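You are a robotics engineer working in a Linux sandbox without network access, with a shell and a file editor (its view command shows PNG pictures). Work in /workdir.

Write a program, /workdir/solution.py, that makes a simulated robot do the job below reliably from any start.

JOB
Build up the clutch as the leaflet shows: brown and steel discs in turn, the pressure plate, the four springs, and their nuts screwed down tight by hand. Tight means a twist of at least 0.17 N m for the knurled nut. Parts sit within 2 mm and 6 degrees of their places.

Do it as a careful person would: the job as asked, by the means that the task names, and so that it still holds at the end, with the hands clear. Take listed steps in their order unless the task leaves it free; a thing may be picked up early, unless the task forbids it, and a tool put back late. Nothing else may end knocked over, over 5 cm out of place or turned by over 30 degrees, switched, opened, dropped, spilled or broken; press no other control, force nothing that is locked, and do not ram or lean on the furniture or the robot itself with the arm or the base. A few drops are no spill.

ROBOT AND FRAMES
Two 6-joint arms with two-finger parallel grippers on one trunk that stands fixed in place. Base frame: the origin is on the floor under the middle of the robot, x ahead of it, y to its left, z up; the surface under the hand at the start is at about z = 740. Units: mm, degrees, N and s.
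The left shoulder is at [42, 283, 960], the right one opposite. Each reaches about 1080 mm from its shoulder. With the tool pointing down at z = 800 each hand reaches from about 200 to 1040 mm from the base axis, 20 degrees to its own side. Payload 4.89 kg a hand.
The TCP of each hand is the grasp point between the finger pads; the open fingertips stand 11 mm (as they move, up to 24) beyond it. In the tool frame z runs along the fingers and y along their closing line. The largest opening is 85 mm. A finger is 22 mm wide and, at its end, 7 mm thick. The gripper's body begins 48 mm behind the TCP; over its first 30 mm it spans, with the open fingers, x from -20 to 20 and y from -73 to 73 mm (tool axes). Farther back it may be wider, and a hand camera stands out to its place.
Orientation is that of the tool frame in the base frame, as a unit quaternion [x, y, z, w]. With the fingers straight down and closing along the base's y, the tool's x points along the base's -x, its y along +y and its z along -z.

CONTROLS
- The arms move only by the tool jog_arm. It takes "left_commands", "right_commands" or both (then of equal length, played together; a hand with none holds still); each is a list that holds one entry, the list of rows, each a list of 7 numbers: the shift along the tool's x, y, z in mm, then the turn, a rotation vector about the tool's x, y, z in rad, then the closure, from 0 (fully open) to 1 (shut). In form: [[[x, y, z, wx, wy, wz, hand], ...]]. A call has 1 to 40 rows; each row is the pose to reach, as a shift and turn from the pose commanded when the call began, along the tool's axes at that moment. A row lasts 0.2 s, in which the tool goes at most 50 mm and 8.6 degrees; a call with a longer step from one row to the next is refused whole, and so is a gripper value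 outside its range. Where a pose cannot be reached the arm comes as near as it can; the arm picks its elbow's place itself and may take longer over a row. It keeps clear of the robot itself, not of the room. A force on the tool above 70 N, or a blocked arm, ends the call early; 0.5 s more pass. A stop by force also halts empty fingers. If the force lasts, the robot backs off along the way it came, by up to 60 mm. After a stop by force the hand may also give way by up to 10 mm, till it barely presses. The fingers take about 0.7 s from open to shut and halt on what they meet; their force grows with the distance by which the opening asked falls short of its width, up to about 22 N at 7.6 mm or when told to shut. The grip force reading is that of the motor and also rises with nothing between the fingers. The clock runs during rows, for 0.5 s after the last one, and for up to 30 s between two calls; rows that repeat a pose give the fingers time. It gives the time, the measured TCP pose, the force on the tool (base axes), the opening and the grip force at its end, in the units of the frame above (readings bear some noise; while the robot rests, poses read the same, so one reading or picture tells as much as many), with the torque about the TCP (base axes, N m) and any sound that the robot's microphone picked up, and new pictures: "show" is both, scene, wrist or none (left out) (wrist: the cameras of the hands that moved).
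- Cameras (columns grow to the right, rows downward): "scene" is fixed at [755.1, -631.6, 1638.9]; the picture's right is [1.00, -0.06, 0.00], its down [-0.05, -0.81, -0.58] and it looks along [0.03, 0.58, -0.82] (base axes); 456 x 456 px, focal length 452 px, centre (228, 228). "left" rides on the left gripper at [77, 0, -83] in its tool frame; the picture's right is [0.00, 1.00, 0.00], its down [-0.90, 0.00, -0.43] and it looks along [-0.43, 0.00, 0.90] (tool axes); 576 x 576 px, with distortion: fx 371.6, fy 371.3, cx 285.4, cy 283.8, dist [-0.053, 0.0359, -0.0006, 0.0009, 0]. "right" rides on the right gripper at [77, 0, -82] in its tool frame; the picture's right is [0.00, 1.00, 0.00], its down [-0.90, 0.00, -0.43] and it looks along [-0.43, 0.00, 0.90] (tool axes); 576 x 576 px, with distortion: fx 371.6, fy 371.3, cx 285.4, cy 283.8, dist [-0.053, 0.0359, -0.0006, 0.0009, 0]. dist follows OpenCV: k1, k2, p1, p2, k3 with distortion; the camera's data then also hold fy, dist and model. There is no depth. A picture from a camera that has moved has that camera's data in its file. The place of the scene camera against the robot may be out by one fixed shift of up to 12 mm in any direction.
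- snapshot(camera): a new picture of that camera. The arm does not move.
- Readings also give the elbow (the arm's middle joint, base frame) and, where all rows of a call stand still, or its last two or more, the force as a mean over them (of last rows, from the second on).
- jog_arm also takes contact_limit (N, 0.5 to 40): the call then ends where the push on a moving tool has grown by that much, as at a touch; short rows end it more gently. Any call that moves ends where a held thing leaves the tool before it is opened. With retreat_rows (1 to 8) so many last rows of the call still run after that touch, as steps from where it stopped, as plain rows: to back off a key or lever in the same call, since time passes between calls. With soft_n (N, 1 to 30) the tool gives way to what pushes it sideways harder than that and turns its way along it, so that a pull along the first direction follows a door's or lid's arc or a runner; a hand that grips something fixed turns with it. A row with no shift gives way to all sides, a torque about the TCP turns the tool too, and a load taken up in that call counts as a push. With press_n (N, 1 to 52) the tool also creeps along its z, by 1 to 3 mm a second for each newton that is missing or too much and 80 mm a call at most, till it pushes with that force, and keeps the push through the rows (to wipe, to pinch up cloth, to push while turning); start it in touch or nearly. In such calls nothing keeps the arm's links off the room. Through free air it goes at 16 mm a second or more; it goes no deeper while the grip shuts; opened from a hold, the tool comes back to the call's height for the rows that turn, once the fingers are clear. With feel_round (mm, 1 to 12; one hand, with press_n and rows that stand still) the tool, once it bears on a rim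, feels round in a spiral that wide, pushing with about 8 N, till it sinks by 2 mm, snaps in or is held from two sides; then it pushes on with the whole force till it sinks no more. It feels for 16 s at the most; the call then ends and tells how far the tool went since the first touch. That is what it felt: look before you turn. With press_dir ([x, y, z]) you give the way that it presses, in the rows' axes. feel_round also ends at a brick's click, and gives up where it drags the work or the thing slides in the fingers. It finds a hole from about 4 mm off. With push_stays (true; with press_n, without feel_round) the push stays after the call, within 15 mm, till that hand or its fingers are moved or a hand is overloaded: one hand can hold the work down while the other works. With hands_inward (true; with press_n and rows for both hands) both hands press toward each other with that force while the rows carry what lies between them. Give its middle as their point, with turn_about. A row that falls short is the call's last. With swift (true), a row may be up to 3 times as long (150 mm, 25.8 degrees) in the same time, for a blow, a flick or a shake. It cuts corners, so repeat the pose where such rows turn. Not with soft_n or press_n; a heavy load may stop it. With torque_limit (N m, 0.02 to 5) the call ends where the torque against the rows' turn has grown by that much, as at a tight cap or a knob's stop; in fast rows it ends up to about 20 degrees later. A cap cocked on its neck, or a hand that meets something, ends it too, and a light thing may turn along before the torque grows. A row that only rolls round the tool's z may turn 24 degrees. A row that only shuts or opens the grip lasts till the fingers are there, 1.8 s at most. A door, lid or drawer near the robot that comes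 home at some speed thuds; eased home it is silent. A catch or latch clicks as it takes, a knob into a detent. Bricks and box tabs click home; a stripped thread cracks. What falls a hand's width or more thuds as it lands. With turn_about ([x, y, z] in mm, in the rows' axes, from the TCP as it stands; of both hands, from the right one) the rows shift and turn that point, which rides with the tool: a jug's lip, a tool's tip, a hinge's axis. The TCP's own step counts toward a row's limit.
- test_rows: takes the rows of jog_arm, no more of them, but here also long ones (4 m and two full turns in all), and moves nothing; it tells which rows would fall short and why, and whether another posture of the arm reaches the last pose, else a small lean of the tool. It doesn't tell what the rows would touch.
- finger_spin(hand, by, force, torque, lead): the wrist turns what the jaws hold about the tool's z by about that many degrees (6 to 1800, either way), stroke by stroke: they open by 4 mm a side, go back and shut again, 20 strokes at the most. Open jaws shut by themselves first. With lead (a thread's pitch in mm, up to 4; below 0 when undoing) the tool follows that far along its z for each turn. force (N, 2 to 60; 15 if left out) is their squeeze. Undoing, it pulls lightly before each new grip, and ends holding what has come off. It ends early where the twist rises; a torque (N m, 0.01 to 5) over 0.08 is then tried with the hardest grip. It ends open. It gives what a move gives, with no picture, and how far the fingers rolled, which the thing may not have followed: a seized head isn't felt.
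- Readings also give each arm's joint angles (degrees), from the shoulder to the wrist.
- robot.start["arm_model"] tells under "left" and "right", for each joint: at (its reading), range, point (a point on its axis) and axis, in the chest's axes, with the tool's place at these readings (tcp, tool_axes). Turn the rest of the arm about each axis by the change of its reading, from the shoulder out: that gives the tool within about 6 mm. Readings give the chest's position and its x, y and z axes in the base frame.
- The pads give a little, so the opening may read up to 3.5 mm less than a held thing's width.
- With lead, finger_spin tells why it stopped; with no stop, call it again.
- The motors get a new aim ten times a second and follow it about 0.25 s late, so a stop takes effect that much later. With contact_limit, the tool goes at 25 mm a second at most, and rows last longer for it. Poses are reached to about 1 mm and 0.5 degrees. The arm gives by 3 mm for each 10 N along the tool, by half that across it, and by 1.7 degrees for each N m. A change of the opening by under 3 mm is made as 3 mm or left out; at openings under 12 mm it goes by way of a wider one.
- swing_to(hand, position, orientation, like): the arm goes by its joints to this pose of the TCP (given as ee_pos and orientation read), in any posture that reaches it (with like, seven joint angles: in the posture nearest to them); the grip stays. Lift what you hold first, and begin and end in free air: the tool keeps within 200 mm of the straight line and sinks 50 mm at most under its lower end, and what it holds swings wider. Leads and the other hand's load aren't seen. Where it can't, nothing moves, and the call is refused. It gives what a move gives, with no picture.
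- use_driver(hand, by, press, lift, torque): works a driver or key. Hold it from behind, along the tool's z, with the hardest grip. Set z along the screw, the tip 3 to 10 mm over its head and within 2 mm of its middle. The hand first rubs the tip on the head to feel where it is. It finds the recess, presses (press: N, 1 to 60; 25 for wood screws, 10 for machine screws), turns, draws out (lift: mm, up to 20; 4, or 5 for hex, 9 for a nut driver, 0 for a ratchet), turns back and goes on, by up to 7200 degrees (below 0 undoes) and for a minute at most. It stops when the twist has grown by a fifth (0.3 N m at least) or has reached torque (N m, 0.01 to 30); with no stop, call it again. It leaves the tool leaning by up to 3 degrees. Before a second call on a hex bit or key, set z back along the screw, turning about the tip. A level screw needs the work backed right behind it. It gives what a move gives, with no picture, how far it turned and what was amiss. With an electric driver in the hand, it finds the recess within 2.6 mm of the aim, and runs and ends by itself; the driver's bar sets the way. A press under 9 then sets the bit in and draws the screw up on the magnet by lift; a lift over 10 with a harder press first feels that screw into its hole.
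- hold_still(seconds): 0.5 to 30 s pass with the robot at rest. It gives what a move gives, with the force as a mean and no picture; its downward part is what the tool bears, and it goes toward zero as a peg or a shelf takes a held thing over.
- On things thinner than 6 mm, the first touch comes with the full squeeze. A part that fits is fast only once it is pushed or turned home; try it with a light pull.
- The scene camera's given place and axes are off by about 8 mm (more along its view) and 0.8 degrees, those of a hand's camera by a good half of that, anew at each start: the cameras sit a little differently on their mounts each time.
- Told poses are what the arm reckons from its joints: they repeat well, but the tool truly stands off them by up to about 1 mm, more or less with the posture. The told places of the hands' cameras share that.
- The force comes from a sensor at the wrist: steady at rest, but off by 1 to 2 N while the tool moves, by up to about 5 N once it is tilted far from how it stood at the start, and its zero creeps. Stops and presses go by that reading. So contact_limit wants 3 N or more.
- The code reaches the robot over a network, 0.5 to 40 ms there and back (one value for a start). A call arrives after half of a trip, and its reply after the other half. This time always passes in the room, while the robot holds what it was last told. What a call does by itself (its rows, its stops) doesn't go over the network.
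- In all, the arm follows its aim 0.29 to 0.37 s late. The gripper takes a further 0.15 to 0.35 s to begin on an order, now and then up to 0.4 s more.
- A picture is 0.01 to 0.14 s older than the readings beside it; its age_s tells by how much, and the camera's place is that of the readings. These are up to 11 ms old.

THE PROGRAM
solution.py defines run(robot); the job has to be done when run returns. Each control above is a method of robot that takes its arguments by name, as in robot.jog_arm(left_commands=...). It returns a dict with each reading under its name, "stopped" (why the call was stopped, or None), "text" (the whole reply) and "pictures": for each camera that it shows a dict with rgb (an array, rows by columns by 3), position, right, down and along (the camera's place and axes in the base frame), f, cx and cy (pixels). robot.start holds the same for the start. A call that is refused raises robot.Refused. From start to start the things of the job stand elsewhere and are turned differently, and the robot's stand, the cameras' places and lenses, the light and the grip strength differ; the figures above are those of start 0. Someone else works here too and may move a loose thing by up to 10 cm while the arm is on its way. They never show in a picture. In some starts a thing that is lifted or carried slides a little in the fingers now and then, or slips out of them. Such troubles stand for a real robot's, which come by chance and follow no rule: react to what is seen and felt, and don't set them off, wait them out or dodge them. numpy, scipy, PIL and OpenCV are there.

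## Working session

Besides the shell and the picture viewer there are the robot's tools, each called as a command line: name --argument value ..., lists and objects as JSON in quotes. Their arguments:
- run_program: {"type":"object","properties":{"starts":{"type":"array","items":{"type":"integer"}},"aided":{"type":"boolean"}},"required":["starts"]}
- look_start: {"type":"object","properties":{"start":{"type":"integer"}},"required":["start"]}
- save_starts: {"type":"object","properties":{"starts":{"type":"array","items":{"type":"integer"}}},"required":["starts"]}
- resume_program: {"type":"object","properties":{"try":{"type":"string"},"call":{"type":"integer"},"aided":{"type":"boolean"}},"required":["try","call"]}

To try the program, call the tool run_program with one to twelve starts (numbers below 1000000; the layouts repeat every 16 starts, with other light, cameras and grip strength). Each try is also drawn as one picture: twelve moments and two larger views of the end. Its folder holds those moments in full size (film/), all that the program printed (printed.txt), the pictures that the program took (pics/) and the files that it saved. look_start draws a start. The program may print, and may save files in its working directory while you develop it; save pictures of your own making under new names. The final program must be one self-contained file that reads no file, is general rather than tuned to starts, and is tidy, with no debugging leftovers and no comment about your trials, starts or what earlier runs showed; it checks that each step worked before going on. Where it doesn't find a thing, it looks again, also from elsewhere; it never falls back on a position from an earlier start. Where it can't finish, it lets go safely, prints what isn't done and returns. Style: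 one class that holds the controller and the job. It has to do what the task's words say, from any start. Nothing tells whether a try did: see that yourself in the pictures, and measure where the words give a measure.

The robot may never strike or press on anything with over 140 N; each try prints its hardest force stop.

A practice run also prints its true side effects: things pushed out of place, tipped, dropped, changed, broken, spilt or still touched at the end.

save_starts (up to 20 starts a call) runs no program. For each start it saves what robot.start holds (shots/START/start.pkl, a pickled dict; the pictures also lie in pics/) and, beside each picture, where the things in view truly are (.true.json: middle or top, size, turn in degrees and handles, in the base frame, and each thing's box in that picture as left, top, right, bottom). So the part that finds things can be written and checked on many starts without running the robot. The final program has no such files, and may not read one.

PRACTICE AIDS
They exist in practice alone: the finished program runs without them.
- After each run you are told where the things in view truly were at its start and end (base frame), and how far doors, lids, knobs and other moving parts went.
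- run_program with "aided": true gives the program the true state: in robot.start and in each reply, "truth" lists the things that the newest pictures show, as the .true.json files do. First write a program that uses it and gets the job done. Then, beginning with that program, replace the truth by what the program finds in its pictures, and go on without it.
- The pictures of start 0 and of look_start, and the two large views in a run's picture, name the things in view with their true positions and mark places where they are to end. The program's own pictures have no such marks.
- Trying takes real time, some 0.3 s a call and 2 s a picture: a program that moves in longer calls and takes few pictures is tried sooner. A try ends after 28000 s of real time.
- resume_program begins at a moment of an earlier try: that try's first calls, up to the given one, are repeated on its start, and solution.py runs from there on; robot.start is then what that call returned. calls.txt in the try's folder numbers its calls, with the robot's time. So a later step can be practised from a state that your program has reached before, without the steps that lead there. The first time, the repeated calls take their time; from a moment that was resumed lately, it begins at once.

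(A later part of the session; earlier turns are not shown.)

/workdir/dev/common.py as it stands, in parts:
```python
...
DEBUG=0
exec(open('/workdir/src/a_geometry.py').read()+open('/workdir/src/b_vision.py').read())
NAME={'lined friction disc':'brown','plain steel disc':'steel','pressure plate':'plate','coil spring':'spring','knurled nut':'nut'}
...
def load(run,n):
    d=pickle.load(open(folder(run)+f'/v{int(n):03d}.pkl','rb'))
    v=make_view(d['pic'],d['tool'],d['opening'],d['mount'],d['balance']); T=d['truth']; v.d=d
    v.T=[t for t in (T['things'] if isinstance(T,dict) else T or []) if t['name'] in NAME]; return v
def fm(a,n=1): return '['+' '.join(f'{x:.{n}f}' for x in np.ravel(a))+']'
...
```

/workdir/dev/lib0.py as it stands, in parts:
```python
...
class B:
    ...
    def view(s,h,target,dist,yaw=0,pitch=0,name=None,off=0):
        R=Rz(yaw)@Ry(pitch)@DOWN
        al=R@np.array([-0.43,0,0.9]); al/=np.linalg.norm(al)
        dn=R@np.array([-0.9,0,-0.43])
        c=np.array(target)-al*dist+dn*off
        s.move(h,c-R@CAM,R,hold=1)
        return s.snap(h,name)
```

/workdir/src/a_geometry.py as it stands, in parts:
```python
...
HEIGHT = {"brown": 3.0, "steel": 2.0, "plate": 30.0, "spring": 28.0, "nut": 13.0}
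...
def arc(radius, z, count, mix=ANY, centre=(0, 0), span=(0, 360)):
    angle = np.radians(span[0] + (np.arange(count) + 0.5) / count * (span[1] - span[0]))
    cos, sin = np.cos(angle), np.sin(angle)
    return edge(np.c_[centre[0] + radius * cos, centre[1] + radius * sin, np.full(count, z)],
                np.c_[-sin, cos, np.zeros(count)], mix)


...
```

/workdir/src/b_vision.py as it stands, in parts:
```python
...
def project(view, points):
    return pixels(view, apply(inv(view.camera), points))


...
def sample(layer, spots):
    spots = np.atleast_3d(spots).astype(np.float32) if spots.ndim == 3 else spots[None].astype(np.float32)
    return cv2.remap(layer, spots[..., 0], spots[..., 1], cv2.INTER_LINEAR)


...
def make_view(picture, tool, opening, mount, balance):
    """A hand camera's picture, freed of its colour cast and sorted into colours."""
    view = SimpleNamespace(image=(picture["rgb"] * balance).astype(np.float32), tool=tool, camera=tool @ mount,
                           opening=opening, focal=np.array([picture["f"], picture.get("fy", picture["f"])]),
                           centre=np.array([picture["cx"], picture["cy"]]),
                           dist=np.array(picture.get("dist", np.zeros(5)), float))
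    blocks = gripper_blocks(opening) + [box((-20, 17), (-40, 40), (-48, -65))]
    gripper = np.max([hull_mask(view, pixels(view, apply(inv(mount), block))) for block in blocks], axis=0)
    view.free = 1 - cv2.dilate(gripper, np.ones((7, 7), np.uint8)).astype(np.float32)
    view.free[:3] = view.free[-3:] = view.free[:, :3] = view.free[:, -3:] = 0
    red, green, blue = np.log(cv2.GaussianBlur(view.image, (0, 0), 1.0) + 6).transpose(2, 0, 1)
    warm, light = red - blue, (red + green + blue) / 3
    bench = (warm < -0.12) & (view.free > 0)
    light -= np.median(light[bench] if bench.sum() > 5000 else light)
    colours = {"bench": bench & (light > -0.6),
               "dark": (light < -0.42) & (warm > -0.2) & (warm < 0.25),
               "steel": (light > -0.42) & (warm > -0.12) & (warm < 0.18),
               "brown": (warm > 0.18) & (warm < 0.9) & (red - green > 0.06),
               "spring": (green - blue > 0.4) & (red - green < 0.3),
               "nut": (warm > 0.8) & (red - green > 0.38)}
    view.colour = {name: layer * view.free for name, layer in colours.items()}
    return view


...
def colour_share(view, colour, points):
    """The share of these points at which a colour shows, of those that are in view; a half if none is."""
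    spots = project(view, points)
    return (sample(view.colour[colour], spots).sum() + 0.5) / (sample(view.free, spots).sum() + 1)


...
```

View /workdir/view/v.png

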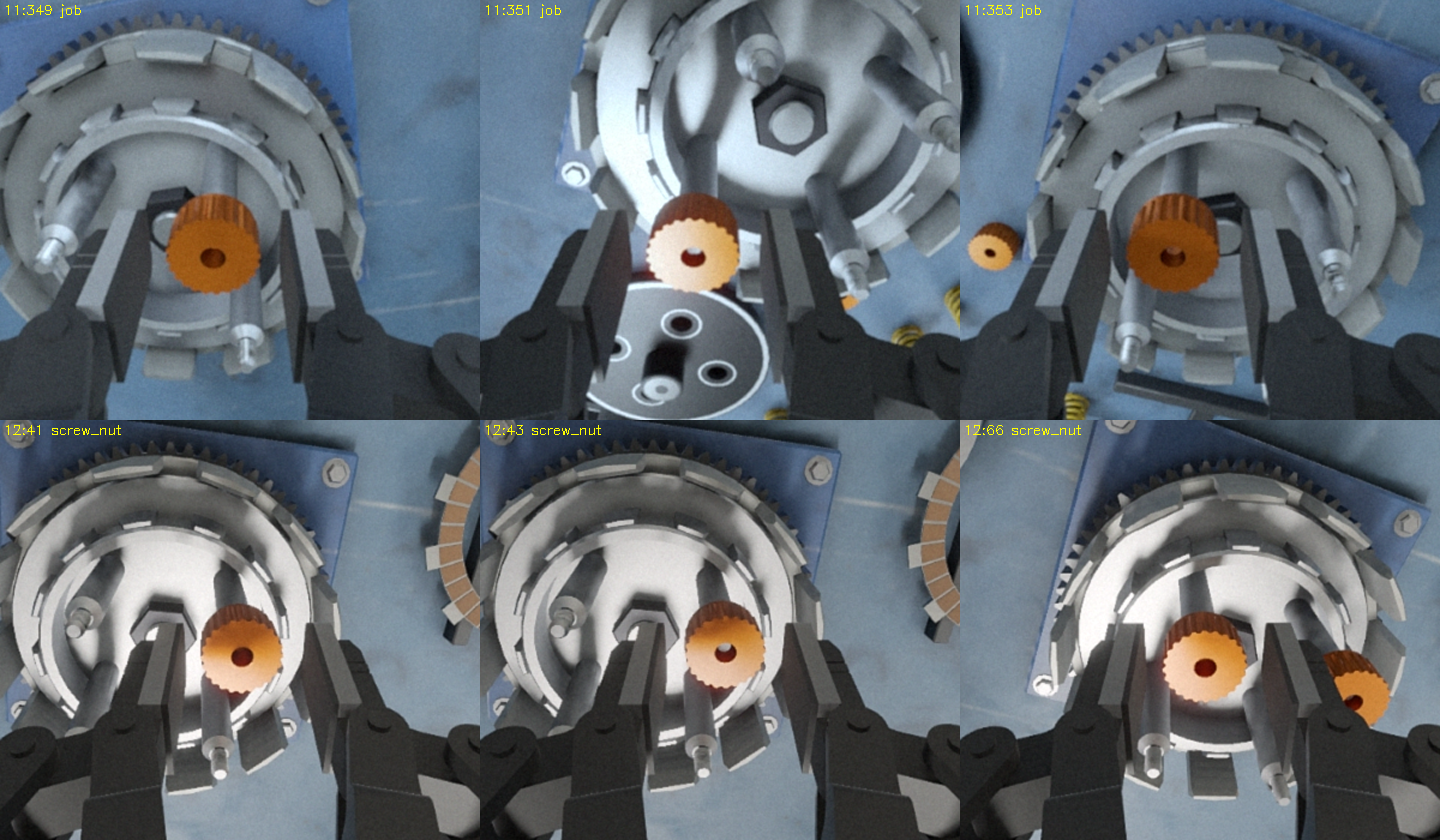

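```bash
cd /workdir; cat > dev/t_glare.py <<'EOF'
exec(open('/workdir/dev/common.py').read())
rows=[]
for f in sorted(glob.glob('/workdir/runs/0[01][0-9]_*/v*.pkl')):
    r=f.split('/')[-2]
    if int(r[:3])<9: continue
    run=r[:3]+'_'+r.split('start')[1]; n=int(f[-7:-4]); v=load(run,n)
    for t in v.T:
        k=NAME[t['name']]
        if t['tilt']>3 or t['centre'][2]>760: continue
        r0={'nut':8,'spring':8.5,'brown':60,'steel':60,'plate':55}[k]
        sp=project(v,np.add(t['centre'],arc(r0,HEIGHT[k]/2 if k!='plate' else -5,24)[:,:3])); ok=sample(v.free,sp)[0]>.99
        if ok.mean()<.9: continue
        c=np.median(sample(v.image,sp)[0][ok],0); rows.append((k,run,n,c,colour_share(v,{'plate':'dark'}.get(k,k),np.add(t['centre'],arc(r0,HEIGHT[k]/2 if k!='plate' else -5,24)[:,:3])),t['centre']))
for k in ('nut','spring','brown','steel','plate'):
    R=[r for r in rows if r[0]==k]; C=np.array([r[3] for r in R]); hue=(C[:,1]-C[:,2])/(C[:,0]-C[:,2]+1e-3); warm=np.log((C[:,0]+6)/(C[:,2]+6))
    print(k,len(R),'hue',fm(np.percentile(hue,[0,2,50,98,100]),2),'warm',fm(np.percentile(warm,[0,2,50,98,100]),2),'R',fm(np.percentile(C[:,0],[0,2,50,98,100]),0),'share<.5:',sum(r[4]<.5 for r in R))
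    for r in sorted(R,key=lambda r:-r[3].sum())[:6]: print('   ',r[1],r[2],fm(r[3],0),f'{r[4]:.2f}',r[5])
EOF
python dev/t_glare.py
```

```text
nut 261 hue [0.35 0.43 0.47 0.55 0.69] warm [0.18 0.27 1.75 2.00 2.05] R [118 130 170 239 258] share<.5: 30
    010_0 140 [258 232 215] 0.02 [711.0, -302.0, 746.0]
    012_1 18 [242 210 186] 0.02 [665.0, -102.0, 746.0]
    014_7 16 [241 199 164] 0.02 [767.0, -150.0, 746.0]
    013_5 16 [240 198 163] 0.02 [740.0, -163.0, 746.0]
    013_15 18 [248 198 142] 0.02 [638.0, 83.0, 746.0]
    014_7 22 [229 192 163] 0.02 [780.0, 76.0, 746.0]
spring 257 hue [0.64 0.75 0.82 0.93 1.98] warm [0.16 0.30 0.73 1.09 1.21] R [99 123 169 206 214] share<.5: 21
    010_0 140 [205 191 142] 0.40 [697.0, -55.0, 754.0]
    013_15 22 [214 196 127] 0.61 [731.0, 121.0, 754.0]
    013_15 18 [189 182 147] 0.26 [751.0, -113.0, 754.0]
    013_15 16 [197 183 134] 0.20 [693.0, 12.0, 754.0]
    013_15 16 [205 190 117] 0.72 [731.0, 121.0, 754.0]
    012_1 3 [208 192 100] 0.81 [842.0, -337.0, 754.0]
brown 82 hue [0.40 0.42 0.48 0.52 0.53] warm [0.38 0.40 0.45 0.51 0.52] R [76 85 115 158 159] share<.5: 0
    010_0 158 [159 128 103] 0.98 [656.0, -191.0, 742.0]
    012_1 5 [158 129 103] 0.98 [942.0, -150.0, 754.0]
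    012_1 8 [155 130 104] 0.98 [758.0, 247.0, 754.0]
    010_0 168 [158 127 102] 0.98 [656.0, -191.0, 742.0]
    012_1 34 [152 125 100] 0.98 [942.0, -150.0, 754.0]
    011_0 328 [153 124 98] 0.98 [656.0, -189.0, 742.0]
steel 34 hue [0.68 0.70 0.97 1.82 2.15] warm [0.01 0.01 0.04 0.08 0.10] R [90 96 116 147 154] share<.5: 0
    012_1 5 [154 155 152] 0.98 [936.0, 247.0, 753.0]
    013_15 8 [143 142 136] 0.98 [886.0, 397.0, 753.0]
    014_7 8 [131 130 126] 0.98 [936.0, 297.0, 753.0]
    012_1 8 [129 131 126] 0.98 [758.0, 425.0, 753.0]
    009_0 109 [128 128 124] 0.98 [704.0, 505.0, 753.0]
    014_2 8 [128 127 124] 0.98 [886.0, 297.0, 753.0]
plate 19 hue [-3.50 -2.28 0.39 0.97 1.14] warm [-0.06 -0.05 -0.03 0.06 0.07] R [31 31 38 50 52] share<.5: 0
    012_1 3 [52 53 54] 0.98 [969.0, -369.0, 755.0]
    010_0 208 [47 48 49] 0.98 [640.0, 95.0, 755.0]
    014_3 3 [45 46 46] 0.98 [885.0, -384.0, 755.0]
    014_6 3 [41 41 42] 0.98 [920.0, -287.0, 755.0]
    014_3 5 [41 41 41] 0.98 [885.0, -384.0, 755.0]
    010_0 191 [40 41 42] 0.98 [952.0, -358.0, 755.0]
```

```bash
cd /workdir; python - <<'EOF'
p='src/b_vision.py'; s=open(p).read()
old=s[s.index("    red, green, blue = np.log("):s.index("    view.colour = {")]
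new='''    smooth = cv2.GaussianBlur(view.image, (0, 0), 1.0).transpose(2, 0, 1)
    yellow = (smooth[1] - smooth[2]) / np.maximum(smooth[0] - smooth[2], 1)
    red, green, blue = np.log(smooth + 6)
    warm, light = red - blue, (red + green + blue) / 3
    bench = (warm < -0.12) & (view.free > 0)
    light -= np.median(light[bench] if bench.sum() > 5000 else light)
    colours = {"bench": bench & (light > -0.6),
               "dark": (light < -0.42) & (warm > -0.2) & (warm < 0.25),
               "steel": (light > -0.42) & (warm > -0.12) & (warm < 0.18),
               "brown": (warm > 0.18) & (warm < 0.9) & (red - green > 0.06),
               "spring": (green - blue > 0.3) & (yellow > 0.66),
               "nut": ((warm > 0.8) | (warm > 0.18) & (light > 0.3)) & (yellow < 0.62)}
'''
s=s.replace(old,new); open(p,'w').write(s)
EOF
python dev/t_glare.py | grep -A3 "^nut\|^spring"; python dev/t_insp.py | tail -26; cat dev/t_start.py; python dev/t_start.py | tail -20
```

```text
nut 261 hue [0.35 0.43 0.47 0.55 0.69] warm [0.18 0.27 1.75 2.00 2.05] R [118 130 170 239 258] share<.5: 2
    010_0 140 [258 232 215] 0.62 [711.0, -302.0, 746.0]
    012_1 18 [242 210 186] 0.97 [665.0, -102.0, 746.0]
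    014_7 16 [241 199 164] 0.98 [767.0, -150.0, 746.0]
--
spring 257 hue [0.64 0.75 0.82 0.93 1.98] warm [0.16 0.30 0.73 1.09 1.21] R [99 123 169 206 214] share<.5: 4
    010_0 140 [205 191 142] 0.59 [697.0, -55.0, 754.0]
    013_15 22 [214 196 127] 0.88 [731.0, 121.0, 754.0]
    013_15 18 [189 182 147] 0.39 [751.0, -113.0, 754.0]
014_8:68 steel true [-5.0 6.1 68.5] t4 y8 -> [-5.8 6.2 68.5] t4.3 y8.1 0.5s
10:246 set_spring op20 sp:78.4/78.1
10:249 set_spring op30 sp:70.9/70.1
10:267 set_spring op20 sp:70.3/70.1 sp:78.5/78.1
10:270 set_spring op30 sp:69.9/70.1 sp:70.7/70.1
10:285 set_spring op20 sp:None/70.1 sp:70.7/70.1 sp:78.5/79.1
10:288 set_spring op30 sp:70.0/70.1 sp:70.4/70.1 sp:69.4/70.1
10:322 set_spring op20 sp:None/70.1 sp:70.2/70.1 sp:69.7/70.1 sp:77.7/78.1
10:325 set_spring op30 sp:None/70.1 sp:70.3/70.1 sp:69.9/70.1 sp:70.6/70.1
11:341 job op24 nu:105.3/105.6
11:343 job op24 nu:103.9/103.6
11:345 job op36 nu:103.6/102.6
11:347 job op36 nu:102.1/101.6
11:349 job op36 nu:101.7/100.6
11:351 job op36 nu:98.8/97.6
11:353 job op36 nu:98.4/97.6
12:39 screw_nut op24 nu:103.9/103.8
12:41 screw_nut op36 nu:101.7/101.8
12:43 screw_nut op35 nu:99.9/98.8
12:45 screw_nut op0 nu:99.0/98.8
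12:47 screw_nut op0 nu:98.9/98.8
12:64 screw_nut op24 nu:98.7/98.8 nu:104.0/103.8
12:66 screw_nut op36 nu:98.7/98.8 nu:101.4/100.8
12:68 screw_nut op36 nu:98.5/98.8 nu:98.8/98.8
12:70 screw_nut op36 nu:98.4/98.8 nu:97.8/97.8
12:72 screw_nut op36 nu:98.9/98.8 nu:98.4/97.8
exec(open('dev/common.py').read())
for i in map(int,sys.argv[1:]):
    for h in HANDS:
        v,sh=start_view(i,h)
        T=json.load(open(f'shots/{i}/pics/000_{h}.true.json'))['things']; out=[]; miss=[]
        for k in RADIUS:
            F=find_small(v,k,740) if k in SMALL else find_large(v,k,740)
            tt=[t for t in T if NAME.get(t['name'])==k]; used=set()
            for p in F:
                c=apply(p,(0,0,HEIGHT[k]/2)); ds=[norm(c-t['centre']) for t in tt]
                if not ds or min(ds)>15: out.append(f'FALSE {k} {c.round()}'); continue
                j=int(np.argmin(ds)); used.add(j); t=tt[j]; per={'plate':90}.get(k,30)
                bad=ds[j]>4 or abs(tilt_of(p)-t['tilt'])>3 or (k not in SMALL and abs(wrap(yaw_of(p)-t['yaw'],per))>2)
                out.append(f"{k[:2]}{ds[j]:.0f}!({(c-t['centre']).round()} t{tilt_of(p):.0f}/{t['tilt']} y{wrap(yaw_of(p)-t['yaw'],per):.0f})" if bad else k[0])
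            for j,t in enumerate(tt):
                if j not in used:
                    fr=sample(v.free,project(v,arc(RADIUS[k]*.85,t['centre'][2],36,centre=t['centre'][:2])[:,:3])).mean()
                    if fr>.6: miss.append(f"{k}@{t['centre'][:2]} {fr:.1f}")
        print(i,h[0],f'{sh:.2f}',' '.join(out),'MISS' if miss else '',*miss,[p[:2,3].astype(int).tolist() for p in find_jig(v,740)])
```

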